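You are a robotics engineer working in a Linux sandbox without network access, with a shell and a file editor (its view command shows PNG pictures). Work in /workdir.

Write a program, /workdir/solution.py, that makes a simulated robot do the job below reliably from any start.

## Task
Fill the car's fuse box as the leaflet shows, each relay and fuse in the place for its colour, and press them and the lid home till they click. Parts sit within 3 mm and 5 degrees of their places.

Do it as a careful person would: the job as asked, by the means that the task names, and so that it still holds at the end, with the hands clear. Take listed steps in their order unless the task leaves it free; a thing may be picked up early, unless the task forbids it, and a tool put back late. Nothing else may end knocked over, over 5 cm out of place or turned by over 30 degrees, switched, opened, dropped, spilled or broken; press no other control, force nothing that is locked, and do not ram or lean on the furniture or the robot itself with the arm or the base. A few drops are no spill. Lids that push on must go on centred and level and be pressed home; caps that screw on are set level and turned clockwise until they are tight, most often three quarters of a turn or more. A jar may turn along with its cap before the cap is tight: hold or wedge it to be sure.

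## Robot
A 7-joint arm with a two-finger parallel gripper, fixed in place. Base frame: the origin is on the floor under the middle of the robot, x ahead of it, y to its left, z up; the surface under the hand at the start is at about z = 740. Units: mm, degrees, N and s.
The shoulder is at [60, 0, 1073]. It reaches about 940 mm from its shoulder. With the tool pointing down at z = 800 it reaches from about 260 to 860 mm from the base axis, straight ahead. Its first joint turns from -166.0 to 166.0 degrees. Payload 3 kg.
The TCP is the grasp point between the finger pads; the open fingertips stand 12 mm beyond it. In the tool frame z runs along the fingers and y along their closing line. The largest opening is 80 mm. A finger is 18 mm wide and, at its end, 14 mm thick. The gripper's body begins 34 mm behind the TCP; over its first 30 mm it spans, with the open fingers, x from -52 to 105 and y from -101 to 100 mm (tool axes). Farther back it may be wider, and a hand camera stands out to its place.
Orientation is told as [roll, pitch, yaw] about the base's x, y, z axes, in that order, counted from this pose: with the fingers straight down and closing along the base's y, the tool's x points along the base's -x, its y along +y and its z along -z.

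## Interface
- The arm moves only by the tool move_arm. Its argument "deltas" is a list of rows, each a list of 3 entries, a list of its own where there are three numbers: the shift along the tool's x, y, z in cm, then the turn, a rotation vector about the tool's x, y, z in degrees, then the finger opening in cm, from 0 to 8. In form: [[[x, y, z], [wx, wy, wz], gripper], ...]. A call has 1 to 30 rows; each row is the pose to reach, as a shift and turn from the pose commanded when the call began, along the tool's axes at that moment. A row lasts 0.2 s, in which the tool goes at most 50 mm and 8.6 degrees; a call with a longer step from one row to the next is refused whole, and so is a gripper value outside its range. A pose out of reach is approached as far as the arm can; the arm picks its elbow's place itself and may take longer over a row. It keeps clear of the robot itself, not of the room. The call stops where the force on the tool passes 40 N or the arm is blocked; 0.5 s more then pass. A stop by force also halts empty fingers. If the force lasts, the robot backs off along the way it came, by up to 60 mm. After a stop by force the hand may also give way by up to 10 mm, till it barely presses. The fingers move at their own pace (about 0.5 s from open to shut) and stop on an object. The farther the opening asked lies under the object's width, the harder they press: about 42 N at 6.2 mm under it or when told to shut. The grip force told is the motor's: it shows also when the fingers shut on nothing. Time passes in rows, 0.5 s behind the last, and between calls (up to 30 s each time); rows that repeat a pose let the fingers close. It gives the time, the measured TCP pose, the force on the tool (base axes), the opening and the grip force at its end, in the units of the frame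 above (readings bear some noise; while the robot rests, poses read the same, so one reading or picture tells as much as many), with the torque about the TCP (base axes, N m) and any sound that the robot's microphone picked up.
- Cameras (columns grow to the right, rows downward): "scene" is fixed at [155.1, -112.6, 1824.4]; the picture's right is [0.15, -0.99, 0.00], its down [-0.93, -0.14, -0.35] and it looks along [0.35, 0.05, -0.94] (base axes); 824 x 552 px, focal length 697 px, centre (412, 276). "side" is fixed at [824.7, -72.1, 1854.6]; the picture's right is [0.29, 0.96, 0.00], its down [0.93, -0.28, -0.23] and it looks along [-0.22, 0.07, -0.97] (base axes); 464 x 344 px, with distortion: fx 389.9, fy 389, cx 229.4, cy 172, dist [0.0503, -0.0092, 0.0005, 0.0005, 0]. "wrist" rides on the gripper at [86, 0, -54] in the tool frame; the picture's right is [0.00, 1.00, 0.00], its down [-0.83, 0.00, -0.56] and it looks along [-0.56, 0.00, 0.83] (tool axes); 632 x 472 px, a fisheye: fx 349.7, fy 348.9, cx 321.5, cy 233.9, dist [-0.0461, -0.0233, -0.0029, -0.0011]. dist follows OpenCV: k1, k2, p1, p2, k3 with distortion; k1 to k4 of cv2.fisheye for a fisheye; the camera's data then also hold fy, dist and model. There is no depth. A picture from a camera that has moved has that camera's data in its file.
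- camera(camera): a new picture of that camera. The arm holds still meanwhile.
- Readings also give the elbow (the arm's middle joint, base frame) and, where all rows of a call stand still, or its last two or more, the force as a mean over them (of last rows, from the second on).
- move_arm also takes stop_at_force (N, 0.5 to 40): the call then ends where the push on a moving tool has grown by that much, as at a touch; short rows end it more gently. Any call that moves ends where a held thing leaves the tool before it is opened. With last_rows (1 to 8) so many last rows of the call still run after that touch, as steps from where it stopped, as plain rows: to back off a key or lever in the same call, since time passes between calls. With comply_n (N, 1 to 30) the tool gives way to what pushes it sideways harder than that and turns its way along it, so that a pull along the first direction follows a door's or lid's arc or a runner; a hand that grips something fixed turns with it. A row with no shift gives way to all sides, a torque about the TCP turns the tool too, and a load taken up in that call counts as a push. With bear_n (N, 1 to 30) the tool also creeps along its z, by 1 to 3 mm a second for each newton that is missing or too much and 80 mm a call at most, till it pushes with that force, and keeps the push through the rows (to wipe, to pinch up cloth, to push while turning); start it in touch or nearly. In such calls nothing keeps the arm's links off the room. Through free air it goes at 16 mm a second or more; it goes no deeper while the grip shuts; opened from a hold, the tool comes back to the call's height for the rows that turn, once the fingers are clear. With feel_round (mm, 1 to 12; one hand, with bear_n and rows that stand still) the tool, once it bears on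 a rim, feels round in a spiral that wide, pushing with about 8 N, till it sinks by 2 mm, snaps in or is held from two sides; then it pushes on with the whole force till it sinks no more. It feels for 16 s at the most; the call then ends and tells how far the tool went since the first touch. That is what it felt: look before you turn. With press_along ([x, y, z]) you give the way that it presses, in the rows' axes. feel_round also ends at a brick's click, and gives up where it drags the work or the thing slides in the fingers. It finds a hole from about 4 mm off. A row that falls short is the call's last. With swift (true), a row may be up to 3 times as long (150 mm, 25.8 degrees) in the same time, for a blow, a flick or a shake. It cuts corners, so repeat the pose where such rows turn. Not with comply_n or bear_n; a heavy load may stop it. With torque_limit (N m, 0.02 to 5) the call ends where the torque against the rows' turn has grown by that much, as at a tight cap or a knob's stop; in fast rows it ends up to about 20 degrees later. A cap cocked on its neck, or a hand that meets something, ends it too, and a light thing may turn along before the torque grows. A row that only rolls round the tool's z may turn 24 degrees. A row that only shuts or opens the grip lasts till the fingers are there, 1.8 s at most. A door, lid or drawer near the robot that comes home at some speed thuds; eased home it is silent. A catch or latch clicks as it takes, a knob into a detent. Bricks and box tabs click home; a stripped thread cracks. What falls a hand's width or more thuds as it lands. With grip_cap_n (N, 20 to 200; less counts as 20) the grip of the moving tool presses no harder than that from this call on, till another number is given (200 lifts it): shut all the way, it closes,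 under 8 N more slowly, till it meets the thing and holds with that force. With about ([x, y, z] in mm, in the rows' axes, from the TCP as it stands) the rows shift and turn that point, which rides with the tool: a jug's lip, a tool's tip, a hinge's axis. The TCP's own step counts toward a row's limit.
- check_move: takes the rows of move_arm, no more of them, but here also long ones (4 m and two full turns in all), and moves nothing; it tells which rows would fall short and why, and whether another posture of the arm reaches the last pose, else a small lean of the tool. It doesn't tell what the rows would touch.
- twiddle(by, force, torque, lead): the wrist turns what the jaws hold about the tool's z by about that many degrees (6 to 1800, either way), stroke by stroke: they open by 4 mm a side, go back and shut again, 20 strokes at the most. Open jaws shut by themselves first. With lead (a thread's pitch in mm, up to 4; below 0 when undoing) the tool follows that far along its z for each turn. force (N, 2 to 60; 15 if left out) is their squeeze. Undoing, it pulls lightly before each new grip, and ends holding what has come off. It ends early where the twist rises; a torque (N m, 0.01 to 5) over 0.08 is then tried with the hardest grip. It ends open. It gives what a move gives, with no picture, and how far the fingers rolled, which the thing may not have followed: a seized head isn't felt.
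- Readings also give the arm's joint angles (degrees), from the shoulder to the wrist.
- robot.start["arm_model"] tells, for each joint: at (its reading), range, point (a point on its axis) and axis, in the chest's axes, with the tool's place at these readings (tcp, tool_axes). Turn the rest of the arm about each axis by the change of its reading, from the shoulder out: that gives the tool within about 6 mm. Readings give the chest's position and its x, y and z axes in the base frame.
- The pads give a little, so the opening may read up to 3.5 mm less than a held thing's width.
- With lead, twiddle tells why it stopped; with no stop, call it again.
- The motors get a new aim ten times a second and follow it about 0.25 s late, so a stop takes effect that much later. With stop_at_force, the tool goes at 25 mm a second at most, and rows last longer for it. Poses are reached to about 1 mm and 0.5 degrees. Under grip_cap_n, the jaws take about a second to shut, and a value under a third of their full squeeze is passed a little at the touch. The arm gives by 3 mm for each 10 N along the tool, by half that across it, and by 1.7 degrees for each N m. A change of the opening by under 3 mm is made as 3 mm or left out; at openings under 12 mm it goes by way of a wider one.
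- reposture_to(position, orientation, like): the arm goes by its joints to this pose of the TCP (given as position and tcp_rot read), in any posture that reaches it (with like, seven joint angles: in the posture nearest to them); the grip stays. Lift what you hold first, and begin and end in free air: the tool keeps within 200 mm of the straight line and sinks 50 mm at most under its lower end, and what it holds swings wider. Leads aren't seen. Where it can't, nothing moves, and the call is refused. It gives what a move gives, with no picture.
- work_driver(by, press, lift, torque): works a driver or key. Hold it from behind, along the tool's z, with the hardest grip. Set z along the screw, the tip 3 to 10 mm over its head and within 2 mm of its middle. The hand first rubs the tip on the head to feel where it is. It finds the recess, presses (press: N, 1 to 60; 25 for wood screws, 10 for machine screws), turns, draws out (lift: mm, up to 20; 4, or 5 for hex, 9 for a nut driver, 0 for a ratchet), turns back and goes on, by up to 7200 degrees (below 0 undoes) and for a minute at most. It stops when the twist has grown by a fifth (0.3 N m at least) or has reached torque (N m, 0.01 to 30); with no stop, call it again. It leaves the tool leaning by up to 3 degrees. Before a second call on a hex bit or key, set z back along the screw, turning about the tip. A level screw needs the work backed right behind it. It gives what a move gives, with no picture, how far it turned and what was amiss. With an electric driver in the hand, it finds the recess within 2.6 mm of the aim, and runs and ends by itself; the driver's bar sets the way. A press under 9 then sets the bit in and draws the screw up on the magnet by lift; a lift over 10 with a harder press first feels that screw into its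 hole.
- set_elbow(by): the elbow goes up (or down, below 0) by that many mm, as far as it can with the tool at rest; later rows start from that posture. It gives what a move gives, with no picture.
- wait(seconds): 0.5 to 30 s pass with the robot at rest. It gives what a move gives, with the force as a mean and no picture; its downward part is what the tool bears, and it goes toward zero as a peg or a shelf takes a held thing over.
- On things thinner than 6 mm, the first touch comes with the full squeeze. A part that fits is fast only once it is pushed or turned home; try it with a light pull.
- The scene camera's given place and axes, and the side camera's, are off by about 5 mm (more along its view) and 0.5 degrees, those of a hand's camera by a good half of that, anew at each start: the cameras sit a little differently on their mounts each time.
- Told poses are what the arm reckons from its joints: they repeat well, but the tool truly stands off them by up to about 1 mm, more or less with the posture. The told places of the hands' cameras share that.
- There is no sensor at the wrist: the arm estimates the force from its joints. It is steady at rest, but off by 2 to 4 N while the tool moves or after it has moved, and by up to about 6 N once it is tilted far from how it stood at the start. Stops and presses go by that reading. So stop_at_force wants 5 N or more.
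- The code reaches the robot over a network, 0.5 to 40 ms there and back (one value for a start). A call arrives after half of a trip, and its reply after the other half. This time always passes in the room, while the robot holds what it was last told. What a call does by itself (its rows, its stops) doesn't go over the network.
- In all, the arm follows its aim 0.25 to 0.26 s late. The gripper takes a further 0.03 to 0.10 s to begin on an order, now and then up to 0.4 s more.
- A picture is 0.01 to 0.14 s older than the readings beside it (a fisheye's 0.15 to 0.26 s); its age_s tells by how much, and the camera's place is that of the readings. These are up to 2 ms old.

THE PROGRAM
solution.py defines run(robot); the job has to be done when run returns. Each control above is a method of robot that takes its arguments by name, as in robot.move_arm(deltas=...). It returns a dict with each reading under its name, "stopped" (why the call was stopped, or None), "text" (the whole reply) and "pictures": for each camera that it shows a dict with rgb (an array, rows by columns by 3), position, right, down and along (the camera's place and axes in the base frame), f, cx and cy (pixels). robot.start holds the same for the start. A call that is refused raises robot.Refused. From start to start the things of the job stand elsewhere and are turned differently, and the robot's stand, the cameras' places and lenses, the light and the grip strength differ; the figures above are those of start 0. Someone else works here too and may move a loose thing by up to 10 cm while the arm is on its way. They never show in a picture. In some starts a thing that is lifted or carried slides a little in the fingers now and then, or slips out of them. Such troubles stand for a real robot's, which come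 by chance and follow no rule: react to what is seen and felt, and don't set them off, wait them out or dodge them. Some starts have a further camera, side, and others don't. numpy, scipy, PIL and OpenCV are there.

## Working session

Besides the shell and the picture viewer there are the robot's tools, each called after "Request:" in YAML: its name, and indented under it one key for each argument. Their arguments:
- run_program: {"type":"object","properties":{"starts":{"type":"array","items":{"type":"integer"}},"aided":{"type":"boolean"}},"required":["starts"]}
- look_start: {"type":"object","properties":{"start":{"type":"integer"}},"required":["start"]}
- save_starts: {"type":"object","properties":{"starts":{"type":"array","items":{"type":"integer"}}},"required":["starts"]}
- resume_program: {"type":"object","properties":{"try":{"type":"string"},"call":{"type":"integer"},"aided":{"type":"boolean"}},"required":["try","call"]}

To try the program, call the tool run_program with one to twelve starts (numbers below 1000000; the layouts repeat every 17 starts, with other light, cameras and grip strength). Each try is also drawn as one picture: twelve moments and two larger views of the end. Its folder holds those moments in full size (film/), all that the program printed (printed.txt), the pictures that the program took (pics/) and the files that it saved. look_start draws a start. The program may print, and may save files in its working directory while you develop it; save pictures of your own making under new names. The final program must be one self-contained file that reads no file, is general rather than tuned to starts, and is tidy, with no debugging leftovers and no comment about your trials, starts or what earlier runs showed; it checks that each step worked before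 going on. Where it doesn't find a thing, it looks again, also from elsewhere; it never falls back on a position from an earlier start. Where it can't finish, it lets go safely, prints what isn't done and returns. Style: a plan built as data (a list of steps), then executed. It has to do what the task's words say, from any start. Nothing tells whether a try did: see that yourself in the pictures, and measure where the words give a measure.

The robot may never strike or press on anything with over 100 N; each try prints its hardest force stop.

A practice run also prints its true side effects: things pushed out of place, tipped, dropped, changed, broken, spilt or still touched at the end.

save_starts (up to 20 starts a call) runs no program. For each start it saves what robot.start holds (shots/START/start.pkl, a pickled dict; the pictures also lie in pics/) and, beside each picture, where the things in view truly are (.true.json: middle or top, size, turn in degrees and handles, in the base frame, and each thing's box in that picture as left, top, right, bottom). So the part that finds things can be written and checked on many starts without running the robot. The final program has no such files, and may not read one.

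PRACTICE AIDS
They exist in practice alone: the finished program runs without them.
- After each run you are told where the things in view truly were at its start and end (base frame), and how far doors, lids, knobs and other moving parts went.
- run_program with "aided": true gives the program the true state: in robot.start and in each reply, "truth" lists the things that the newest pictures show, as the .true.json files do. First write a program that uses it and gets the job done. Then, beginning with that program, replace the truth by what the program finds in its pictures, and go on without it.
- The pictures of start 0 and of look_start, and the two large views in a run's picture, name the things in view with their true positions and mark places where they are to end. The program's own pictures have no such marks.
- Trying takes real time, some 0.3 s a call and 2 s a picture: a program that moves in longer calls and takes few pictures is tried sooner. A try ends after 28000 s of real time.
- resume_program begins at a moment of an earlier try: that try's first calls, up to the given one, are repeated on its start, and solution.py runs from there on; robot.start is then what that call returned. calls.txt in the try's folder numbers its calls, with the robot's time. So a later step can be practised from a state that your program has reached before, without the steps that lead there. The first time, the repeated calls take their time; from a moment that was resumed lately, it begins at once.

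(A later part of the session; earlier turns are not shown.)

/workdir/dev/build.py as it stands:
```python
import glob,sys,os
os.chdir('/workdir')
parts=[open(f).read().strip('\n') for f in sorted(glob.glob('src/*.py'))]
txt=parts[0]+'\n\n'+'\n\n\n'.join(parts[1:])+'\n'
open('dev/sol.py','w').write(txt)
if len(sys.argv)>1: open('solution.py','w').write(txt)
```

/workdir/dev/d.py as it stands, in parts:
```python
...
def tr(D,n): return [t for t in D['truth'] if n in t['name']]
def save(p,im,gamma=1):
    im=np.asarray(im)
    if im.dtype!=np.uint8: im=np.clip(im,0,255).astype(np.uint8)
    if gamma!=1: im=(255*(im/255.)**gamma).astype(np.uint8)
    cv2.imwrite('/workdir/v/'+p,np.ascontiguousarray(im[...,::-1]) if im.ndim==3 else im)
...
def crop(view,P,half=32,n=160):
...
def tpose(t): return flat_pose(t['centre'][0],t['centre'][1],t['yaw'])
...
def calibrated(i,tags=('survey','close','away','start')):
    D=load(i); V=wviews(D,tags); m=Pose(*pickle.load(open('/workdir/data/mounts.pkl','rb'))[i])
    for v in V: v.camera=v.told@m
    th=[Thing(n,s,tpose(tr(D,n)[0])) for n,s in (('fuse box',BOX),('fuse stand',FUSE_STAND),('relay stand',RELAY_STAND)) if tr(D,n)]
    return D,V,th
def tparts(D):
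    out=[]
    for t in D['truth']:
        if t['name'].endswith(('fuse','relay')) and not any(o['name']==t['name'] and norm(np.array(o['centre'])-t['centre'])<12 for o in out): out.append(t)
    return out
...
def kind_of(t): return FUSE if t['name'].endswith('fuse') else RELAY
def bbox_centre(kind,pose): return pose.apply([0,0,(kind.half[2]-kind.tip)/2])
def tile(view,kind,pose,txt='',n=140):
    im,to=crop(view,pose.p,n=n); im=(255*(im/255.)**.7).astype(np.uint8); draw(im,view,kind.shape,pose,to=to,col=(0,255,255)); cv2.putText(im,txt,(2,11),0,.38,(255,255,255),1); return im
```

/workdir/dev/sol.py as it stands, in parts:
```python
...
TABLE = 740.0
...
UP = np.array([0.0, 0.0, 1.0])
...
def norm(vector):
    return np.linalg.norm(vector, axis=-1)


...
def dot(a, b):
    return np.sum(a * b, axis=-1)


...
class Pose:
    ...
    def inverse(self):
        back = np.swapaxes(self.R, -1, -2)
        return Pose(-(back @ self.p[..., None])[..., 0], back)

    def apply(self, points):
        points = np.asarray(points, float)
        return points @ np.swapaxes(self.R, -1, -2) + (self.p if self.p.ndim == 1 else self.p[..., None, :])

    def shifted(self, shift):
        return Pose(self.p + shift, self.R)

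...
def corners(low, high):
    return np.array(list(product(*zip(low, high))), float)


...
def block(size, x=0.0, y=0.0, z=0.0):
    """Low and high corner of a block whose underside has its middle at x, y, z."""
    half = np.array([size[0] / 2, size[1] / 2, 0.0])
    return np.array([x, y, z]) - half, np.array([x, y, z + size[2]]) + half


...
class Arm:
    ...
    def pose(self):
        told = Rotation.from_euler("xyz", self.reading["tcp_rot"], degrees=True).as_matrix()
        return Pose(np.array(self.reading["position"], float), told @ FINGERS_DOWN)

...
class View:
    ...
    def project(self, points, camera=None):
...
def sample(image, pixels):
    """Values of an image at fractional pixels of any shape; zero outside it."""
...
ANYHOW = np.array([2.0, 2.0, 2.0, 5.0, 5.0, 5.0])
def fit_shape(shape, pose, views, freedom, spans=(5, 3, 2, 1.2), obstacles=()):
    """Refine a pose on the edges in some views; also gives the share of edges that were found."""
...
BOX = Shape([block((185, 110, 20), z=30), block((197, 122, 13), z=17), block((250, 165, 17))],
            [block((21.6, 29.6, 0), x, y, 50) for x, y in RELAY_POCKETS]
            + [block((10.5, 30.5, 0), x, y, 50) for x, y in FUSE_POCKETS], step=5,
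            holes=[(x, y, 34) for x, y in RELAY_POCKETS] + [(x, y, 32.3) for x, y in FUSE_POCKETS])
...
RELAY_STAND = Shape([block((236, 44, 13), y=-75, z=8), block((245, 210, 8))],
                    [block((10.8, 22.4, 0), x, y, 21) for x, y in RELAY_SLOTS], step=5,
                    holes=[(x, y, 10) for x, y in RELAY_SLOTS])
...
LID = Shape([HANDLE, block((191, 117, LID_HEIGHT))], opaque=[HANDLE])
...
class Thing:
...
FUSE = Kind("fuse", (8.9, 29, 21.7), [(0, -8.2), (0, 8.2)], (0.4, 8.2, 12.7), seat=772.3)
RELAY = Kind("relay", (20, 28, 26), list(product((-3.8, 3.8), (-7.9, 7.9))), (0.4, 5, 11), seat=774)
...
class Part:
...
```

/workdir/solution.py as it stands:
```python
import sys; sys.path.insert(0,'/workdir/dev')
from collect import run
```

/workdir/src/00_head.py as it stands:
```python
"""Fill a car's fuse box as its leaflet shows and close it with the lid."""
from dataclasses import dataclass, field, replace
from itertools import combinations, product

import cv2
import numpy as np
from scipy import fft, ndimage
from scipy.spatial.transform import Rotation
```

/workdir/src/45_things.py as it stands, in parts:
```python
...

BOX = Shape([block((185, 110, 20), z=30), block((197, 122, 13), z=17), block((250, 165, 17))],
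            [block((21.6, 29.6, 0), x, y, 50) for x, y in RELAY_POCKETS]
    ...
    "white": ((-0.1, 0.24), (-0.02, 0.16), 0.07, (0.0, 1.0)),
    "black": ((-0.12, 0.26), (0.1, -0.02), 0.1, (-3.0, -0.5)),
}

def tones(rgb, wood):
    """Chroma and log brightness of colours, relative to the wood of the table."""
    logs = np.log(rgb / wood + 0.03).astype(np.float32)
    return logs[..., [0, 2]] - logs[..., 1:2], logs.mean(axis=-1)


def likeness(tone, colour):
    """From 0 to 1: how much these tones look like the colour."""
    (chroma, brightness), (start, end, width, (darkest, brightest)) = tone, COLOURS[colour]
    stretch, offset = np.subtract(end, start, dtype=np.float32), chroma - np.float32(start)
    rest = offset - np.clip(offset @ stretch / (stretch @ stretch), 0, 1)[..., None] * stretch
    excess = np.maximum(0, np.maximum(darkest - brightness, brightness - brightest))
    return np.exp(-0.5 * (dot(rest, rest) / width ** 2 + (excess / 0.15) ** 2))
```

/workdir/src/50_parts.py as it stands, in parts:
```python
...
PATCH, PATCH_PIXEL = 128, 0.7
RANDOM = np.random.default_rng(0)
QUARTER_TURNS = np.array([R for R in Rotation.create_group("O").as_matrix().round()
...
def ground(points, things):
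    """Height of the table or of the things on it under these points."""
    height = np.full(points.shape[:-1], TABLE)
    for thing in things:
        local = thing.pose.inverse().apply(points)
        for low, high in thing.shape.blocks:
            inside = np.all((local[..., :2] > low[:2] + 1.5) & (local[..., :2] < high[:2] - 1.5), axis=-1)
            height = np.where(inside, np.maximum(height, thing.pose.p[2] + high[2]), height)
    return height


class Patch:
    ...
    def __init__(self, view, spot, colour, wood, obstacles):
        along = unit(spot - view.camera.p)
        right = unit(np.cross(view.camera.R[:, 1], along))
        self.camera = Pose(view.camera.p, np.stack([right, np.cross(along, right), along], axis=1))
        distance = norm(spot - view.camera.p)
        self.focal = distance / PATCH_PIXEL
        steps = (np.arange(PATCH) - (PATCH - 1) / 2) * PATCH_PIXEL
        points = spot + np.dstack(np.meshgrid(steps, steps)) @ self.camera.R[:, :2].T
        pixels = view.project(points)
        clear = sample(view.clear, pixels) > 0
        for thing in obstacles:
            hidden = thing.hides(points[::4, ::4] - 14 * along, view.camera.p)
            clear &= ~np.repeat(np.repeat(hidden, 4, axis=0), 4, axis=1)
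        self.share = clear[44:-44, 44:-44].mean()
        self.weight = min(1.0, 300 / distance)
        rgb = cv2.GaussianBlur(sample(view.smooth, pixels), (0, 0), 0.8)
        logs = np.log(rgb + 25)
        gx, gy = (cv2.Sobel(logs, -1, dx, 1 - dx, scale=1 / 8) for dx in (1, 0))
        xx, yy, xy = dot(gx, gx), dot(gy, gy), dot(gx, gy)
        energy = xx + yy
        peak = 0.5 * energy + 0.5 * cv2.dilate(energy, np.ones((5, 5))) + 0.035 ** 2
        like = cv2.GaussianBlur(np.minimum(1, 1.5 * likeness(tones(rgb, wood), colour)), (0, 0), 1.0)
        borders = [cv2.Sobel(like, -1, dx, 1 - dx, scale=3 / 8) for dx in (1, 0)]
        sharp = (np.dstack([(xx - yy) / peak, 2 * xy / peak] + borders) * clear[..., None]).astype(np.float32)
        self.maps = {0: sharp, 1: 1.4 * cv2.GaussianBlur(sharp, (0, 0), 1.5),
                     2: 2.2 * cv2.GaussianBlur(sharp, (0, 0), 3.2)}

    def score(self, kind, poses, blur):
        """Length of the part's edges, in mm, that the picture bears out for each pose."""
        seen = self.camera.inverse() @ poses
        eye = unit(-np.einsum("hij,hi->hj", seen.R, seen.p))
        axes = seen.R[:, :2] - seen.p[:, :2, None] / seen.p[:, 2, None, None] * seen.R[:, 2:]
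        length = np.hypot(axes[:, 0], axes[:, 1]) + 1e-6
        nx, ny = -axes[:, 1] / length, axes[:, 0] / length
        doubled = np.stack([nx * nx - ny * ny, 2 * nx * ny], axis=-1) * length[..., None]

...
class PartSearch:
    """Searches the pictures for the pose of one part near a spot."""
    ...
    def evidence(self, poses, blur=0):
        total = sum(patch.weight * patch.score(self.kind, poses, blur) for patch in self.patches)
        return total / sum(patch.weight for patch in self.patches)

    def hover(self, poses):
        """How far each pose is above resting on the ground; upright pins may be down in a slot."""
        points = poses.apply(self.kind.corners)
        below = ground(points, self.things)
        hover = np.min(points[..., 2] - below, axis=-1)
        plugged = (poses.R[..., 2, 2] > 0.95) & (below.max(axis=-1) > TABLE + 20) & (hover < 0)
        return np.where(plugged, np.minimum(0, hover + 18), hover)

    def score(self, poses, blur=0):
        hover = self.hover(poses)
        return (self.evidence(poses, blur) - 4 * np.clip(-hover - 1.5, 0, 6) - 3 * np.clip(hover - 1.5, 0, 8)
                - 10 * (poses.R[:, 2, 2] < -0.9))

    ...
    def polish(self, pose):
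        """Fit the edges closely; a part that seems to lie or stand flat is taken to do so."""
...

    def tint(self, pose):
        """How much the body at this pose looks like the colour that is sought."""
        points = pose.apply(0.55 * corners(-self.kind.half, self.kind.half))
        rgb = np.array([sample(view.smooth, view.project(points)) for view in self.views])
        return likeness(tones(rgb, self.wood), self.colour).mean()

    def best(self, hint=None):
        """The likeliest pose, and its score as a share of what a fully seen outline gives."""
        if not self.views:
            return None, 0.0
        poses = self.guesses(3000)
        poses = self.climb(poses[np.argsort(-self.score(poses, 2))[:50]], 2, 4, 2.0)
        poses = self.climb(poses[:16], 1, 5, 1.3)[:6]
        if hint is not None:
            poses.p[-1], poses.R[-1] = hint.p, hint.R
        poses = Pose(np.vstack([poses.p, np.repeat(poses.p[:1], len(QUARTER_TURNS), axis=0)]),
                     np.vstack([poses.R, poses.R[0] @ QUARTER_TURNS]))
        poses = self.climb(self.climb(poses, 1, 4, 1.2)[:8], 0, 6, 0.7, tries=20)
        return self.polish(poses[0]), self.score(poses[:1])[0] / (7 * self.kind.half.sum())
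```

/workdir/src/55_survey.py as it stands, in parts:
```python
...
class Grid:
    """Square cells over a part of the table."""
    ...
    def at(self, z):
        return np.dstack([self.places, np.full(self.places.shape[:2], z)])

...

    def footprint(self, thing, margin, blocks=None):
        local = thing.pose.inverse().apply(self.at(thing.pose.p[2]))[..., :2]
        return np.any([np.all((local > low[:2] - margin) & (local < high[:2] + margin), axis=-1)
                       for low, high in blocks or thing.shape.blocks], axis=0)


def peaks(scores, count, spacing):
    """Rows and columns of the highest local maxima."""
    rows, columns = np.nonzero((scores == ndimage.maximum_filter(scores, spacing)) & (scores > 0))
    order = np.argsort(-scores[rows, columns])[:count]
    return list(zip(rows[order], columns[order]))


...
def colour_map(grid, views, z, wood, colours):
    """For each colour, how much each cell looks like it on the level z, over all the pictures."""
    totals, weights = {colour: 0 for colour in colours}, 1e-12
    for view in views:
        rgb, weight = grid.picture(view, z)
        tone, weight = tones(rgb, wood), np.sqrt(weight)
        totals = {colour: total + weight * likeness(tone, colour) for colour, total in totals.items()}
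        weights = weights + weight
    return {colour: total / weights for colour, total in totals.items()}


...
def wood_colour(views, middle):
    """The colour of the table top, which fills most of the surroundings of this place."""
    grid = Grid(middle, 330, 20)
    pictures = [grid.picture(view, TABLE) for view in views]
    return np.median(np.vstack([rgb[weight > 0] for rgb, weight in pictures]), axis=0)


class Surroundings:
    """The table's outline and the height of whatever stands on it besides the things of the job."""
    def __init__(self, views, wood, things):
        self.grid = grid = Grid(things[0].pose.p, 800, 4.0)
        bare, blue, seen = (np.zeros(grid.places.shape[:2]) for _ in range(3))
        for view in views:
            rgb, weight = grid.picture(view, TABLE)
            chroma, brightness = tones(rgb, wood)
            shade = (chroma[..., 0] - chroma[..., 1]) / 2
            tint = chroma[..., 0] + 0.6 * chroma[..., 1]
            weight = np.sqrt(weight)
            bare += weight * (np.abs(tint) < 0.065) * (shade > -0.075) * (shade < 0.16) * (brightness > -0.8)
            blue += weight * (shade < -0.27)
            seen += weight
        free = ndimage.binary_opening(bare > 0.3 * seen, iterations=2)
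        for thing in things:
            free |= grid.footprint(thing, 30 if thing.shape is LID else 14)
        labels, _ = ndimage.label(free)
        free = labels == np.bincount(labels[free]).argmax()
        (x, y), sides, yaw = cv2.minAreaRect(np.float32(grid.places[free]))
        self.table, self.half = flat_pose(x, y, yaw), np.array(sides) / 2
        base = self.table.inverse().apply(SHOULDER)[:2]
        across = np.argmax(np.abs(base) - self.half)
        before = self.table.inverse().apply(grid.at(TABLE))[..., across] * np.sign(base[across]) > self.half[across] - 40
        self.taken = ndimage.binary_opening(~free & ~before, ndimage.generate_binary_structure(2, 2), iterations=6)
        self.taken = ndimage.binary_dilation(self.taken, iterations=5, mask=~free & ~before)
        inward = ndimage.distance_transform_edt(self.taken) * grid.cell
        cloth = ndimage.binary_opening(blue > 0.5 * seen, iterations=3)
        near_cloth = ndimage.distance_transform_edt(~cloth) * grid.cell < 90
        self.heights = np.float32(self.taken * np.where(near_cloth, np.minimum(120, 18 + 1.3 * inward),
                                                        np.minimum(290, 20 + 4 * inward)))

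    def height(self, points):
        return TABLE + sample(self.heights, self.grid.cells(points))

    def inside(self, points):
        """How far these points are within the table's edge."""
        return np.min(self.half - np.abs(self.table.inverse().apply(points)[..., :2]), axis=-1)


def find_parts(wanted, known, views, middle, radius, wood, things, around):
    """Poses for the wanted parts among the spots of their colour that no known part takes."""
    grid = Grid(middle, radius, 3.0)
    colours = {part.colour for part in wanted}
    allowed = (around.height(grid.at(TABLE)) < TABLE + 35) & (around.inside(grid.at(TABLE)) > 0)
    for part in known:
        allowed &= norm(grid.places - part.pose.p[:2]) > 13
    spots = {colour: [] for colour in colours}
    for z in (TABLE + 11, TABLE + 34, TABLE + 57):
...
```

View /workdir/start0/pics/000_scene.png

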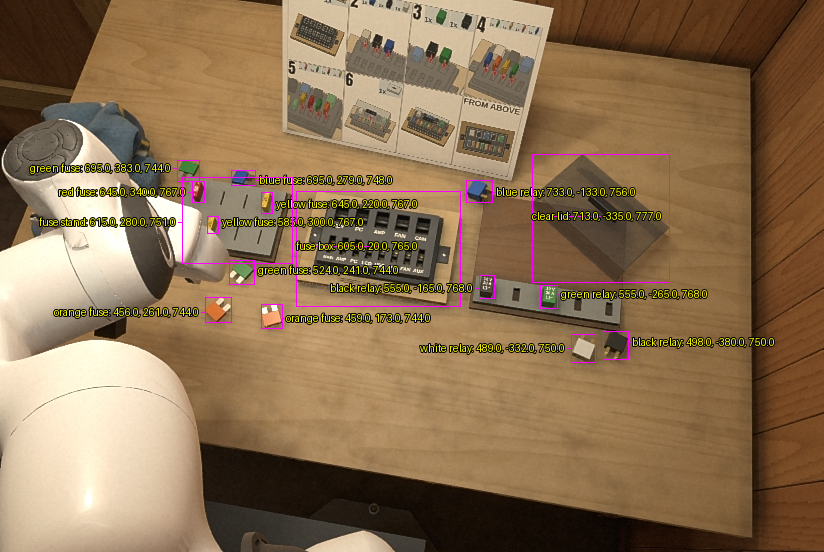

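```bash
cd /workdir; python3 - <<'EOF'
s=open('src/55_survey.py').read()
i=s.index('def find_parts')
s=s[:i]+'''def colour_spots(colours, views, middle, radius, wood, things, around):
    """For each colour the places where a part of it may be, the likeliest first."""
    grid = Grid(middle, radius, 3.0)
    floor = ground(grid.at(TABLE), things)
    allowed = (around.height(grid.at(TABLE)) < TABLE + 35) & (around.inside(grid.at(TABLE)) > 0)
    dark = np.any([grid.footprint(thing, 4, thing.shape.blocks[:2]) for thing in things
                   if thing.shape in (BOX, LID)], axis=0)
    found = {colour: [] for colour in colours}
    for z in (TABLE + 11, TABLE + 34, TABLE + 57):
        resting = allowed & (z > floor) & (z < floor + 28)
        for colour, likely in colour_map(grid, views, z, wood, colours).items():
            contrast = (ndimage.uniform_filter(likely, 5) - 0.9 * ndimage.uniform_filter(likely, 19)) * resting
            if colour == "black":
                contrast[dark] *= 0.3
            found[colour] += [(contrast[cell], np.append(grid.places[cell], z)) for cell in peaks(contrast, 10, 7)]
    slots = [(0.3, slot) for thing in things if thing.shape is RELAY_STAND
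             for slot in thing.pose.apply(thing.shape.holes + RELAY.tip * UP) if norm((slot - middle)[:2]) < radius]
    spots = {colour: [] for colour in colours}
    for colour, chosen in spots.items():
        for contrast, spot in sorted(found[colour] + slots * (colour in ("white", "black")), key=lambda s: -s[0]):
            if contrast > 0.06 and all(norm(spot - other) > 17 for other in chosen):
                chosen.append(spot)
    return spots


def find_parts(wanted, known, views, middle, radius, wood, things, around):
    """Give the wanted parts the poses of the best fits in the pictures that no known part accounts for."""
    everything, fits = wanted + known, []
    for colour, spots in colour_spots({part.colour for part in wanted}, views, middle, radius, wood, things,
                                      around).items():
        count = sum(part.colour == colour for part in wanted)
        for spot in spots[:14]:
            sure = [fit for fit in fits if fit.score > SURE]
            if sum(fit.colour == colour for fit in sure) >= count:
                break
            if all(norm(spot - part.pose.p) > 15 for part in known + sure):
                trials = [Part(kind, colour, *PartSearch(kind, colour, spot, views, wood, things).best())
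                          for kind in {part.kind for part in everything if part.colour == colour}]
                best = max(trials, key=lambda trial: trial.score)
                if best.score > DOUBTFUL:
                    fits = [fit for fit in fits if fit.score > best.score or norm(fit.pose.p - best.pose.p) > 15]
                    fits += [best] * all(norm(part.pose.p - best.pose.p) > 15 for part in known + fits)
    for part in wanted:
        fit = max((fit for fit in fits if fit.name == part.name), key=lambda fit: fit.score, default=None)
        if fit:
            fits.remove(fit)
            part.pose, part.score = fit.pose, fit.score
'''
open('src/55_survey.py','w').write(s)
s=open('src/50_parts.py').read()
s=s.replace('''        return self.polish(poses[0]), self.score(poses[:1])[0] / (7 * self.kind.half.sum())''','''        return self.polish(poses[0]), self.rate(poses[0])''')
s=s.replace('''    def best(self, hint=None):
        """The likeliest pose, and its score as a share of what a fully seen outline gives."""''','''    def rate(self, pose):
        """From 0 to about 0.7: how well outline and colour bear out the part at this pose."""
        return self.score(pose[None])[0] / (7 * self.kind.half.sum()) * min(1.0, 0.35 + 1.3 * self.tint(pose))

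    def best(self, hint=None):
        """The likeliest pose and its rating."""''')
s=s.replace('''RANDOM = np.random''','''SURE, DOUBTFUL = 0.45, 0.22
RANDOM = np.random''')
open('src/50_parts.py','w').write(s)
EOF
python3 dev/build.py
cat > dev/t10.py <<'EOF'
from d import *
for i in eval(sys.argv[1]):
    D,V,th=calibrated(i,('survey','start','away')); box=th[0].pose.p; wood=wood_colour(V,box); t0=time.time()
    t=tr(D,'lid')[0]; lp=tpose(t).shifted(6*UP); lp,q=fit_shape(LID,lp,V,ANYHOW); th.append(Thing('lid',LID,lp))
    S=Surroundings(V,wood,th); t1=time.time()
    P=tparts(D)
    F=[Part(kind_of(t),t['name'].split()[0]) for t in P]
    find_parts(F,[],V,box,560,wood,th,S)
    out=[]
    for t in P:
        c=[f for f in F if f.name==t['name'] and f.pose is not None]
        if not c: out.append(('none',t['name'],t['centre'])); continue
        f=min(c,key=lambda f:norm(np.array(t['centre'])-bbox_centre(f.kind,f.pose))); e=bbox_centre(f.kind,f.pose)-t['centre']
        if norm(e)>4 or f.score<.42: out.append((t['name'],t['centre'],t['tilt'],e.round(),round(f.score,2)))
    print(i,round(time.time()-t1,1),*out,flush=True)
EOF
export OMP_NUM_THREADS=1 OPENBLAS_NUM_THREADS=1; cd dev; (python3 t10.py "range(0,9)" > /tmp/a.txt 2>&1 & python3 t10.py "range(9,17)" > /tmp/b.txt 2>&1; wait); cat /tmp/a.txt /tmp/b.txt
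```

```text
0 9.4 ('black relay', [498.0, -380.0, 750.0], 90, array([ 1., -1.,  0.]), np.float64(0.38))
1 8.2 ('orange fuse', [364.0, 534.0, 767.0], 0, array([ 1., -0.,  0.]), np.float64(0.34))
2 9.9 ('orange fuse', [380.0, 608.0, 767.0], 0, array([-1.,  1.,  1.]), np.float64(0.38)) ('red fuse', [421.0, 725.0, 747.0], 99, array([-1.,  1., -0.]), np.float64(0.4))
3 12.2 ('red fuse', [645.0, 190.0, 767.0], 0, array([-0., -1.,  1.]), np.float64(0.42)) ('white relay', [555.0, -465.0, 768.0], 0, array([ 0., -0., -0.]), np.float64(0.4))
4 9.6 ('black relay', [555.0, 378.0, 750.0], 90, array([-146.,   54.,   12.]), np.float64(0.33)) ('black relay', [728.0, 151.0, 750.0], 90, array([-0., -1.,  0.]), np.float64(0.35))
5 11.0 ('yellow fuse', [215.0, 822.0, 751.0], 114, array([ -2., -10.,  10.]), np.float64(0.36)) ('white relay', [722.0, 230.0, 756.0], 110, array([-0., -1., -0.]), np.float64(0.38)) ('black relay', [605.0, 184.0, 754.0], 84, array([-1.,  0., -0.]), np.float64(0.4))
6 10.0 ('red fuse', [392.0, 661.0, 767.0], 0, array([-0.,  1.,  1.]), np.float64(0.41)) ('orange fuse', [435.0, 534.0, 767.0], 0, array([-1.,  1.,  0.]), np.float64(0.31))
7 8.6 ('black relay', [502.0, -344.0, 750.0], 90, array([-1.,  2.,  0.]), np.float64(0.4))
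8 11.9 ('black relay', [549.0, -225.0, 752.0], 68, array([-0.,  1., -0.]), np.float64(0.37)) ('black relay', [505.0, -488.0, 750.0], 90, array([ 0., -1.,  0.]), np.float64(0.37))
9 12.2 ('blue fuse', [262.0, 792.0, 755.0], 133, array([ 1., -1., -1.]), np.float64(0.39)) ('green fuse', [309.0, 823.0, 744.0], 90, array([-107., -132.,    0.]), np.float64(0.72)) ('orange fuse', [329.0, 640.0, 767.0], 0, array([ 0., -0., -0.]), np.float64(0.34)) ('black relay', [721.0, 148.0, 750.0], 90, array([-197.,  166.,    0.]), np.float64(0.62)) ('none', 'green relay', [675.0, 307.0, 758.0])
10 14.1 ('orange fuse', [585.0, 110.0, 767.0], 0, array([-1., -0.,  1.]), np.float64(0.33)) ('orange fuse', [585.0, 70.0, 767.0], 0, array([-0., -0.,  1.]), np.float64(0.33)) ('white relay', [515.0, -560.0, 750.0], 90, array([ 1., -0.,  0.]), np.float64(0.39)) ('green relay', [749.0, -381.0, 754.0], 87, array([ 1.,  0., -1.]), np.float64(0.38))
11 7.9 ('black relay', [514.0, -423.0, 752.0], 95, array([-0., -0.,  0.]), np.float64(0.39))
12 8.0 ('black relay', [698.0, 93.0, 754.0], 90, array([-1., -1., -1.]), np.float64(0.38))
13 7.6 ('black relay', [793.0, 158.0, 752.0], 95, array([-274.,   91.,   -2.]), np.float64(0.62))
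14 9.2
15 9.2 ('black relay', [769.0, 55.0, 754.0], 90, array([-213.,  173.,   -4.]), np.float64(0.47)) ('none', 'green relay', [708.0, 203.0, 758.0])
16 15.4 ('orange fuse', [635.0, 160.0, 767.0], 0, array([1., 0., 2.]), np.float64(0.29)) ('white relay', [569.0, -503.0, 754.0], 90, array([0., 0., 1.]), np.float64(0.39)) ('black relay', [609.0, -223.0, 753.0], 81, array([ 0.,  0., -1.]), np.float64(0.41)) ('black relay', [694.0, -504.0, 751.0], 95, array([0., 1., 0.]), np.float64(0.26))
```

```bash
cd /workdir/dev; export OMP_NUM_THREADS=1 OPENBLAS_NUM_THREADS=1; cat > t12.py <<'EOF'
from d import *
ims=[]
for i,c in ((4,[555,378,750]),(9,[309,823,744]),(9,[721,148,750]),(9,[675,307,758]),(13,[793,158,752]),(15,[769,55,754]),(15,[708,203,758])):
    D,V,th=calibrated(i,('survey','start','away')); c=np.array(c,float)
    U=[v for v in V if sample(v.clear,v.project(c[None]))[0]]; U.sort(key=lambda v:norm(v.camera.p-c))
    for v in (U+U)[:6]:
        im,_=crop(v,c,70,170); ims.append((255*(im/255.)**.7).astype(np.uint8))
save('a.png',grid(ims,6))
EOF
python3 t12.py
```

```text
(no output)
```

View /workdir/v/a.png

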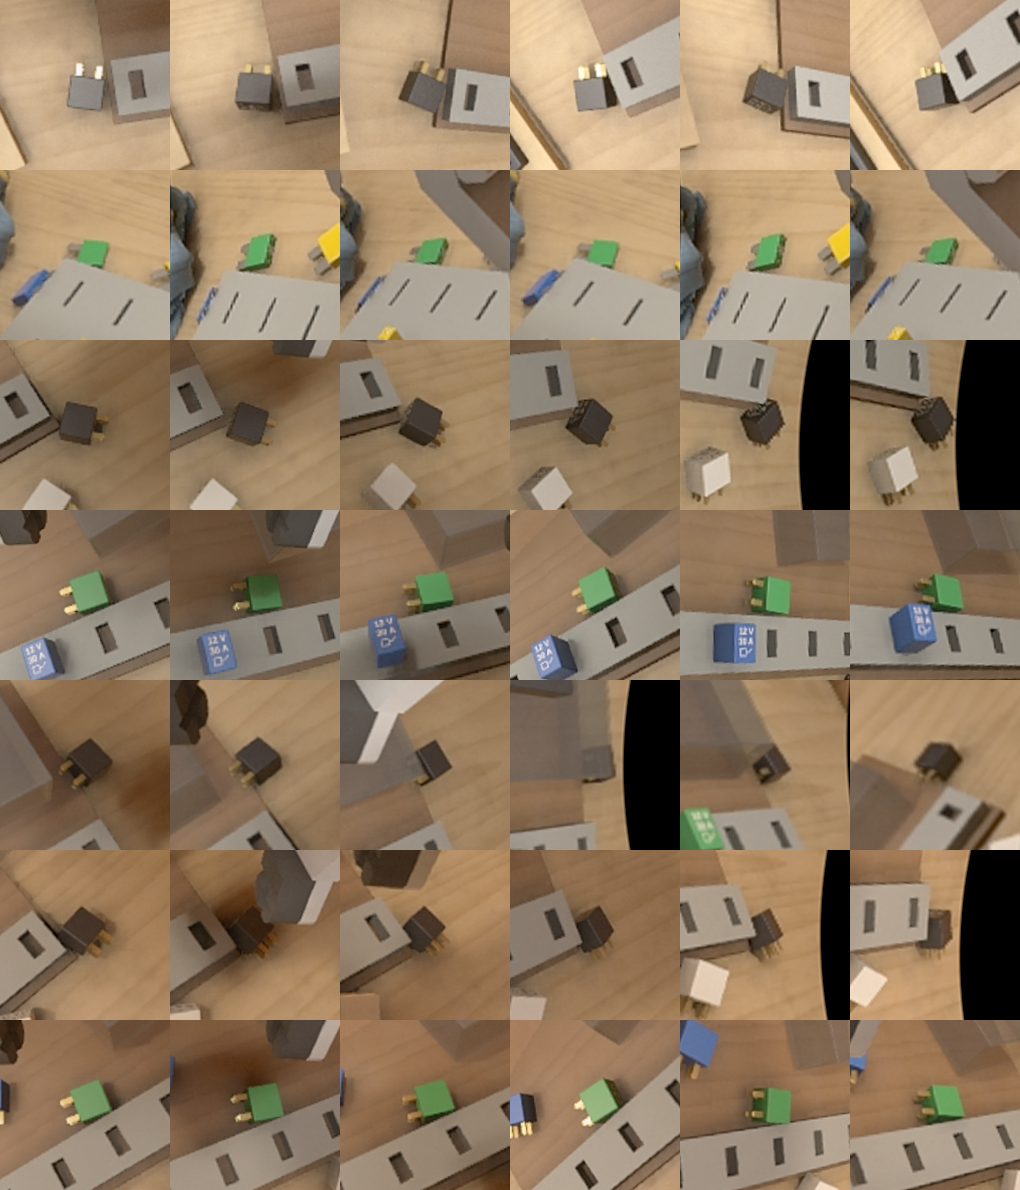

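```bash
cd /workdir/dev; export OMP_NUM_THREADS=1 OPENBLAS_NUM_THREADS=1; cat > t13.py <<'EOF'
from d import *
ims=[]
for i,c,col,kind in ((4,[555,378,750],'black',RELAY),(9,[309,823,744],'green',FUSE),(9,[721,148,750],'black',RELAY),(9,[675,307,758],'green',RELAY),(13,[793,158,752],'black',RELAY),(15,[769,55,754],'black',RELAY),(15,[708,203,758],'green',RELAY)):
    D,V,th=calibrated(i,('survey','start','away')); c=np.array(c,float); box=th[0].pose.p; wood=wood_colour(V,box)
    t=tr(D,'lid')[0]; lp=tpose(t).shifted(6*UP); lp,q=fit_shape(LID,lp,V,ANYHOW); th.append(Thing('lid',LID,lp))
    S=Surroundings(V,wood,th)
    sp=colour_spots([col],V,box,560,wood,th,S)[col]
    s=PartSearch(kind,col,c,V,wood,th); p,sc=s.best()
    print(i,[t.name for t in th],S.height(c[None]),[k for k,x in enumerate(sp) if norm(x-c)<15],len(sp),round(sc,2),round(s.tint(p),2))
EOF
python3 t13.py
```

```text
4 ['fuse box', 'fuse stand', 'relay stand', 'lid'] [740.] [] 32 0.49 0.64
9 ['fuse box', 'fuse stand', 'relay stand', 'lid'] [740.] [0] 6 0.46 0.92
9 ['fuse box', 'fuse stand', 'relay stand', 'lid'] [740.] [3] 33 0.33 0.9
9 ['fuse box', 'fuse stand', 'relay stand', 'lid'] [740.] [3] 6 0.48 0.82
13 ['fuse box', 'fuse stand', 'relay stand', 'lid'] [740.] [3] 33 0.29 0.78
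15 ['fuse box', 'fuse stand', 'relay stand', 'lid'] [740.] [5] 32 0.28 0.77
15 ['fuse box', 'fuse stand', 'relay stand', 'lid'] [740.] [3] 6 0.48 0.84
```

```bash
cd /workdir; python3 - <<'EOF'
s=open('src/55_survey.py').read()
s=s.replace('''        count = sum(part.colour == colour for part in wanted)
        for spot in spots[:14]:
            sure = [fit for fit in fits if fit.score > SURE]
            if sum(fit.colour == colour for fit in sure) >= count:
                break''','''        names = Counter(part.name for part in wanted if part.colour == colour)
        for spot in spots[:22]:
            sure = [fit for fit in fits if fit.score > SURE]
            if not names - Counter(fit.name for fit in sure):
                break''')
s=s.replace("peaks(contrast, 10, 7)","peaks(contrast, 16, 7)").replace("slots = [(0.3, slot)","slots = [(0.15, slot)")
open('src/55_survey.py','w').write(s)
s=open('src/50_parts.py').read()
s=s.replace('''        return self.score(pose[None])[0] / (7 * self.kind.half.sum()) * min(1.0, 0.35 + 1.3 * self.tint(pose))''','''        outline = self.score(pose[None])[0] / (7 * self.kind.half.sum())
        return outline * min(1.0, 0.35 + 1.3 * self.tint(pose)) * (self.hover(pose[None])[0] > -6)''')
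open('src/50_parts.py','w').write(s)
s=open('src/00_head.py').read()
s=s.replace("from dataclasses","from collections import Counter\nfrom dataclasses")
open('src/00_head.py','w').write(s)
EOF
python3 dev/build.py
export OMP_NUM_THREADS=1 OPENBLAS_NUM_THREADS=1; cd dev; sed -i 's/f.score<.42/f.score<.3/; s/round(f.score,2)/float(round(f.score,2))/' t10.py; (python3 t10.py "range(0,9)" > /tmp/a.txt 2>&1 & python3 t10.py "range(9,17)" > /tmp/b.txt 2>&1; wait); cat /tmp/a.txt /tmp/b.txt
```

```text
0 12.0
1 9.3
2 12.5 ('orange fuse', [481.0, 659.0, 747.0], 98, array([2., 0., 4.]), 0.44)
3 16.5
4 11.8
5 15.5
6 13.6
7 11.0
8 11.7
9 17.0 ('green fuse', [309.0, 823.0, 744.0], 90, array([-107., -132.,    0.]), 0.71) ('black relay', [721.0, 148.0, 750.0], 90, array([-197.,  166.,    0.]), 0.62) ('none', 'green relay', [675.0, 307.0, 758.0])
10 19.1
11 10.6
12 10.8
13 9.6 ('black relay', [793.0, 158.0, 752.0], 95, array([-274.,   91.,   -2.]), 0.62)
14 11.8
15 12.6 ('black relay', [769.0, 55.0, 754.0], 90, array([-213.,  173.,   -4.]), 0.48) ('none', 'green relay', [708.0, 203.0, 758.0])
16 21.7 ('orange fuse', [635.0, 160.0, 767.0], 0, array([1., 0., 2.]), 0.29) ('green fuse', [651.0, 285.0, 748.0], 90, array([-0., -0.,  5.]), 0.44) ('black relay', [694.0, -504.0, 751.0], 95, array([0., 1., 0.]), 0.26)
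```

```bash
cd /workdir/dev; export OMP_NUM_THREADS=1 OPENBLAS_NUM_THREADS=1; cat > t14.py <<'EOF'
from d import *
ims=[]
for i in (9,13,15):
    D,V,th=calibrated(i,('survey','start','away')); box=th[0].pose.p; wood=wood_colour(V,box)
    t=tr(D,'lid')[0]; lp=tpose(t).shifted(6*UP); lp,q=fit_shape(LID,lp,V,ANYHOW); th.append(Thing('lid',LID,lp))
    S=Surroundings(V,wood,th); P=tparts(D); print(i,len(P),sorted(t['name'] for t in P if t['name'][:5] in('green','black')))
    F=[Part(kind_of(t),t['name'].split()[0]) for t in P if t['name'][:5] in('green','black')]
    find_parts(F,[],V,box,560,wood,th,S)
    for f in F:
        if f.pose is None: continue
        print('  ',f.name,f.pose.p,round(f.score,2),min(norm(f.pose.p-t['centre']) for t in P).round())
        v=min(V,key=lambda v:norm(v.camera.p-f.pose.p)); ims.append(tile(v,f.kind,f.pose,f.name))
save('a.png',grid(ims,7))
EOF
python3 t14.py
```

```text
9 13 ['black relay', 'black relay', 'green fuse', 'green fuse', 'green relay']
   green fuse [197.34 687.2  744.45] 0.71 6.0
   green fuse [677.61 301.47 765.98] 0.55 10.0
   black relay [519.66 317.21 750.  ] 0.62 5.0
   black relay [-19.46 888.97 757.29] 0.4 297.0
13 13 ['black relay', 'black relay', 'green fuse', 'green fuse', 'green relay']
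   green fuse [235.37 534.68 744.45] 0.76 6.0
   green fuse [242.88 653.69 773.75] 0.51 7.0
   black relay [522.01 244.13 750.  ] 0.62 5.0
   black relay [407.18 516.16 770.41] 0.34 81.0
   green relay [650.3  205.11 774.05] 0.57 6.0
15 13 ['black relay', 'black relay', 'green fuse', 'green fuse', 'green relay']
   green fuse [227.62 508.69 744.45] 0.69 6.0
   green fuse [452.06 558.7  748.45] 0.58 6.0
   black relay [561.09 229.05 750.  ] 0.48 5.0
   black relay [614.16 340.02 769.46] 0.3 95.0
```

View /workdir/v/a.png

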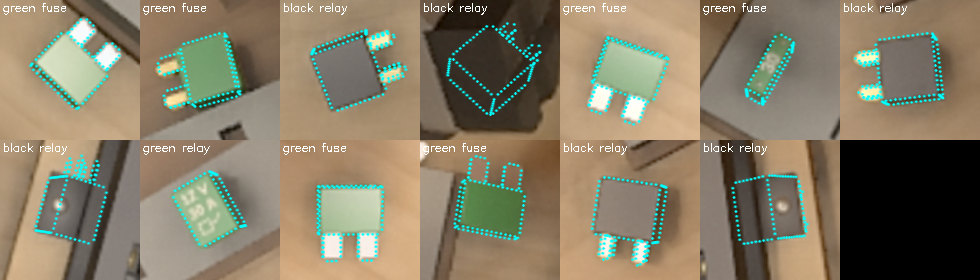

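```bash
cd /workdir; python3 - <<'EOF'
s=open('src/45_things.py').read()
i=s.index('def tones'); j=s.index('def likeness')
s=s[:i]+'''def tones(rgb, wood, span):
    """Chroma and log brightness of a picture, relative to the table's wood within span pixels."""
    logs = np.log(rgb / wood + 0.03).astype(np.float32)
    chroma, brightness = logs[..., [0, 2]] - logs[..., 1:2], logs.mean(axis=-1)
    wooden = np.exp(2 * np.minimum(brightness, 0.3) - 0.5 * dot(chroma, chroma) / 0.12 ** 2)
    light = cv2.blur(wooden * brightness, (span, span)) / (cv2.blur(wooden, (span, span)) + 0.01)
    return chroma, brightness - light


'''+s[j:]
s=s.replace('block((250, 165, 17))],','block((250, 165, 17)),\n             block((241, 28, 4), z=17)],')
s=s.replace('(0.1, -0.02), 0.1, (-3.0, -0.5))','(0.1, -0.02), 0.1, (-3.0, -0.55))')
open('src/45_things.py','w').write(s)
s=open('src/50_parts.py').read()
s=s.replace('''        like = cv2.GaussianBlur(np.minimum(1, 1.5 * likeness(tones(rgb, wood), colour)), (0, 0), 1.0)
''','''        self.like = likeness(tones(rgb, wood, PATCH), colour)
        like = cv2.GaussianBlur(np.minimum(1, 1.5 * self.like), (0, 0), 1.0)
''')
s=s.replace('''    def score(self, kind, poses, blur):''','''    def tint(self, points):
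        seen = self.camera.inverse().apply(points)
        return sample(self.like, self.focal * seen[:, :2] / seen[:, 2:] + (PATCH - 1) / 2).mean()

    def score(self, kind, poses, blur):''')
i=s.index('    def tint(self, pose)'); j=s.index('    def best(')
s=s[:i]+'''    def rate(self, pose):
        """From 0 to about 0.7: how well outline and colour bear out the part at rest in this pose."""
        inner = pose.apply(0.55 * corners(-self.kind.half, self.kind.half))
        tint = np.mean([patch.tint(inner) for patch in self.patches])
        outline = self.evidence(pose[None])[0] / (7 * self.kind.half.sum())
        resting = np.interp(self.hover(pose[None])[0], [-8, -3, 3, 10], [0, 1, 1, 0.55])
        return outline * min(1.0, 0.35 + 1.3 * tint) * resting

'''+s[j:]
open('src/50_parts.py','w').write(s)
s=open('src/55_survey.py').read()
s=s.replace("tone, weight = tones(rgb, wood), np.sqrt(weight)","tone, weight = tones(rgb, wood, 41), np.sqrt(weight)")
s=s.replace("chroma, brightness = tones(rgb, wood)","chroma, brightness = tones(rgb, wood, 201)")
s=s.replace("grid.footprint(thing, 4, thing.shape.blocks[:2]) for thing in things\n                   if thing.shape in (BOX, LID)]","grid.footprint(thing, 0) for thing in things if thing.shape in (BOX, LID)]")
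s=s.replace("def footprint(self, thing, margin, blocks=None):","def footprint(self, thing, margin):").replace("in blocks or thing.shape.blocks","in thing.shape.blocks")
open('src/55_survey.py','w').write(s)
EOF
python3 dev/build.py
export OMP_NUM_THREADS=1 OPENBLAS_NUM_THREADS=1; cd dev; sed -i 's/f.score<.3/f.score<.36/' t10.py; (python3 t10.py "range(0,9)" > /tmp/a.txt 2>&1 & python3 t10.py "range(9,17)" > /tmp/b.txt 2>&1; wait); cat /tmp/a.txt /tmp/b.txt
```

```text
0 8.6
1 10.0 ('orange fuse', [364.0, 534.0, 767.0], 0, array([ 1., -0.,  0.]), 0.34)
2 10.6 ('orange fuse', [481.0, 659.0, 747.0], 98, array([2., 0., 4.]), 0.44)
3 13.4 ('white relay', [555.0, -465.0, 768.0], 0, array([ 0., -0., -0.]), 0.35)
4 10.0
5 11.5
6 10.1 ('orange fuse', [435.0, 534.0, 767.0], 0, array([-1.,  1.,  0.]), 0.31)
7 7.9
8 12.1 ('black relay', [549.0, -225.0, 752.0], 68, array([-0.,  1., -0.]), 0.36)
9 14.2 ('green fuse', [309.0, 823.0, 744.0], 90, array([-107., -132.,    0.]), 0.71) ('orange fuse', [329.0, 640.0, 767.0], 0, array([ 0., -0., -0.]), 0.34) ('none', 'green relay', [675.0, 307.0, 758.0])
10 23.6 ('orange fuse', [585.0, 110.0, 767.0], 0, array([-1., -0.,  1.]), 0.33) ('orange fuse', [585.0, 70.0, 767.0], 0, array([-0., -0.,  1.]), 0.32)
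11 7.5
12 11.9
13 10.5
14 7.3
15 13.1 ('black relay', [769.0, 55.0, 754.0], 90, array([-213.,  173.,   -4.]), 0.55) ('none', 'green relay', [708.0, 203.0, 758.0])
16 17.8 ('orange fuse', [635.0, 160.0, 767.0], 0, array([1., 0., 2.]), 0.29)
```

```bash
cd /workdir/dev; export OMP_NUM_THREADS=1 OPENBLAS_NUM_THREADS=1; cat > t13.py <<'EOF'
from d import *
ims=[]
for i,c,col in ((9,[675,307,758],'green'),(15,[769,55,754],'black'),(15,[708,203,758],'green')):
    D,V,th=calibrated(i,('survey','start','away')); c=np.array(c,float); box=th[0].pose.p; wood=wood_colour(V,box)
    t=tr(D,'lid')[0]; lp=tpose(t).shifted(6*UP); lp,q=fit_shape(LID,lp,V,ANYHOW); th.append(Thing('lid',LID,lp))
    S=Surroundings(V,wood,th)
    sp=colour_spots([col],V,box,560,wood,th,S)[col]
    for k,x in enumerate(sp):
      if norm(x-c)<30:
        for kind in (FUSE,RELAY):
          for _ in range(2):
            s=PartSearch(kind,col,x,V,wood,th); p,sc=s.best()
            print(i,k,x-c,kind.name,round(sc,2),bbox_centre(kind,p)-c,s.hover(p[None]),p.R[2])
        ims+=[tile(v,kind,p) for v in (s.views*2)[:6]]
save('a.png',grid(ims,6))
EOF
python3 t13.py
```

```text
9 1 [-4. -9. 16.] fuse 0.55 [-0.69 -0.3   7.37] [11.99] [-1.   -0.05  0.03]
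9 1 [-4. -9. 16.] fuse 0.55 [-1.51 -0.64  7.99] [12.27] [-1.   -0.08  0.03]
9 1 [-4. -9. 16.] relay 0.47 [ 0.46 -0.65  0.  ] [0.] [-1.  0. -0.]
9 1 [-4. -9. 16.] relay 0.48 [ 0.45 -0.64  0.  ] [0.] [-1.  0.  0.]
9 3 [ 8. -6. -7.] fuse 0.49 [-0.83 -0.36  7.6 ] [12.23] [-1.   -0.06  0.02]
9 3 [ 8. -6. -7.] fuse 0.5 [-0.64  0.16  6.69] [11.08] [-0.99 -0.05  0.1 ]
9 3 [ 8. -6. -7.] relay 0.45 [ 0.44 -0.63  0.  ] [0.] [-1. -0. -0.]
9 3 [ 8. -6. -7.] relay 0.45 [ 0.46 -0.63  0.  ] [0.] [-1.  0. -0.]
15 1 [13.  0. -3.] fuse 0.25 [ 0.81 -4.79 -2.36] [4.2] [-0.98 -0.2   0.05]
15 1 [13.  0. -3.] fuse 0.25 [ 0.99 -4.9  -2.63] [3.74] [-0.98 -0.21  0.05]
15 1 [13.  0. -3.] relay 0.36 [ 0.76 -1.17 -1.43] [-0.84] [-0.96  0.27 -0.  ]
15 1 [13.  0. -3.] relay 0.36 [ 0.75 -1.15 -1.37] [-0.84] [-0.96  0.27 -0.  ]
15 4 [-14.  15.  20.] fuse 0.24 [-7.64 14.31  8.28] [0.41] [-0.93  0.28  0.24]
15 4 [-14.  15.  20.] fuse 0.21 [-5.58 11.71  5.49] [0.94] [-0.31  0.2   0.93]
15 4 [-14.  15.  20.] relay 0.16 [-8.52  8.63  6.45] [5.44] [-0.96 -0.04 -0.26]
15 4 [-14.  15.  20.] relay 0.16 [-8.98  9.59  7.76] [1.58] [-0.97 -0.03 -0.24]
15 1 [-1. -7. 16.] fuse 0.57 [-0.91 -1.72  5.66] [1.96] [-0.99 -0.07  0.16]
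15 1 [-1. -7. 16.] fuse 0.57 [-0.95 -1.74  6.09] [1.63] [-0.99 -0.08  0.11]
15 1 [-1. -7. 16.] relay 0.48 [ 0.55 -1.45  0.  ] [0.] [-1. -0. -0.]
15 1 [-1. -7. 16.] relay 0.48 [ 0.55 -1.44  0.  ] [0.] [-1. -0.  0.]
15 3 [11. -4. -7.] fuse 0.52 [-0.61 -0.73  7.45] [0.] [-1.  0.  0.]
15 3 [11. -4. -7.] fuse 0.51 [-0.74 -0.82  7.45] [0.] [-1. -0. -0.]
15 3 [11. -4. -7.] relay 0.45 [ 0.55 -1.45  0.  ] [0.] [-1. -0.  0.]
15 3 [11. -4. -7.] relay 0.45 [ 0.54 -1.45  0.  ] [0.] [-1. -0. -0.]
```

```bash
cd /workdir; python3 - <<'EOF'
s=open('src/55_survey.py').read()
i=s.index('def find_parts')
s=s[:i]+'''def find_parts(wanted, known, views, middle, radius, wood, things, around):
    """Give the wanted parts the poses of the best fits in the pictures that no known part accounts for."""
    spots = colour_spots({part.colour for part in wanted}, views, middle, radius, wood, things, around)
    sites, chosen = [], {}
    for rank, colour in product(range(22), spots):
        settled = [chosen[part] for part in wanted if part in chosen and chosen[part].score > SURE]
        if rank >= len(spots[colour]) or all(part in chosen and chosen[part] in settled
                                             for part in wanted if part.colour == colour):
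            continue
        spot = spots[colour][rank]
        if any(norm(spot - part.pose.p) < 15 for part in known + settled):
            continue
        for kind in {part.kind for part in wanted if part.colour == colour}:
            fit = Part(kind, colour, *PartSearch(kind, colour, spot, views, wood, things).best())
            if fit.score > DOUBTFUL and all(norm(fit.pose.p - part.pose.p) > 12 for part in known):
                site = next((site for site in sites if norm(site[0].pose.p - fit.pose.p) < 16), None)
                sites.append([fit]) if site is None else site.append(fit)
        table = [[max(site, key=lambda fit: fit.score * (fit.name == part.name)) for site in sites] for part in wanted]
        scores = np.array([[fit.score * (fit.name == part.name) for fit in row] for part, row in zip(wanted, table)])
        chosen = {wanted[i]: table[i][j] for i, j in zip(*optimize.linear_sum_assignment(-scores)) if scores[i, j]}
    for part, fit in chosen.items():
        part.pose, part.score = fit.pose, fit.score
'''
open('src/55_survey.py','w').write(s)
s=open('src/00_head.py').read()
s=s.replace("from collections import Counter\n","").replace("fft, ndimage","fft, ndimage, optimize")
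open('src/00_head.py','w').write(s)
EOF
python3 dev/build.py
export OMP_NUM_THREADS=1 OPENBLAS_NUM_THREADS=1; cd dev; cat >> t10.py <<'EOF'
    for f in F:
        if f.pose is not None and min(norm(f.pose.p-t['centre']) for t in P)>20: print('   false',f.name,f.pose.p,round(f.score,2))
EOF
(python3 t10.py "range(0,9)" > /tmp/a.txt 2>&1 & python3 t10.py "range(9,17)" > /tmp/b.txt 2>&1; wait); cat /tmp/a.txt /tmp/b.txt
```

```text
0 7.9
1 10.1 ('orange fuse', [364.0, 534.0, 767.0], 0, array([ 1., -0.,  0.]), 0.34)
2 9.6 ('orange fuse', [481.0, 659.0, 747.0], 98, array([3., 0., 5.]), 0.44)
3 12.5 ('white relay', [555.0, -465.0, 768.0], 0, array([ 0., -0., -0.]), 0.35)
4 9.9
5 11.3 ('yellow fuse', [215.0, 822.0, 751.0], 114, array([ -2., -12.,  12.]), 0.36)
6 9.7 ('orange fuse', [435.0, 534.0, 767.0], 0, array([-1.,  1.,  0.]), 0.31)
7 7.2
8 11.6 ('black relay', [549.0, -225.0, 752.0], 68, array([ 1., -1.,  5.]), 0.34)
9 12.2 ('orange fuse', [329.0, 640.0, 767.0], 0, array([ 0., -0., -0.]), 0.34)
10 21.7 ('orange fuse', [585.0, 110.0, 767.0], 0, array([-1., -0.,  1.]), 0.33) ('orange fuse', [585.0, 70.0, 767.0], 0, array([-0., -0.,  1.]), 0.32)
11 7.0
12 11.6
13 10.5
14 7.0
15 11.1 ('black relay', [769.0, 55.0, 754.0], 90, array([ 1., -1., -2.]), 0.36)
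16 16.5 ('orange fuse', [635.0, 160.0, 767.0], 0, array([1., 0., 2.]), 0.29)
```

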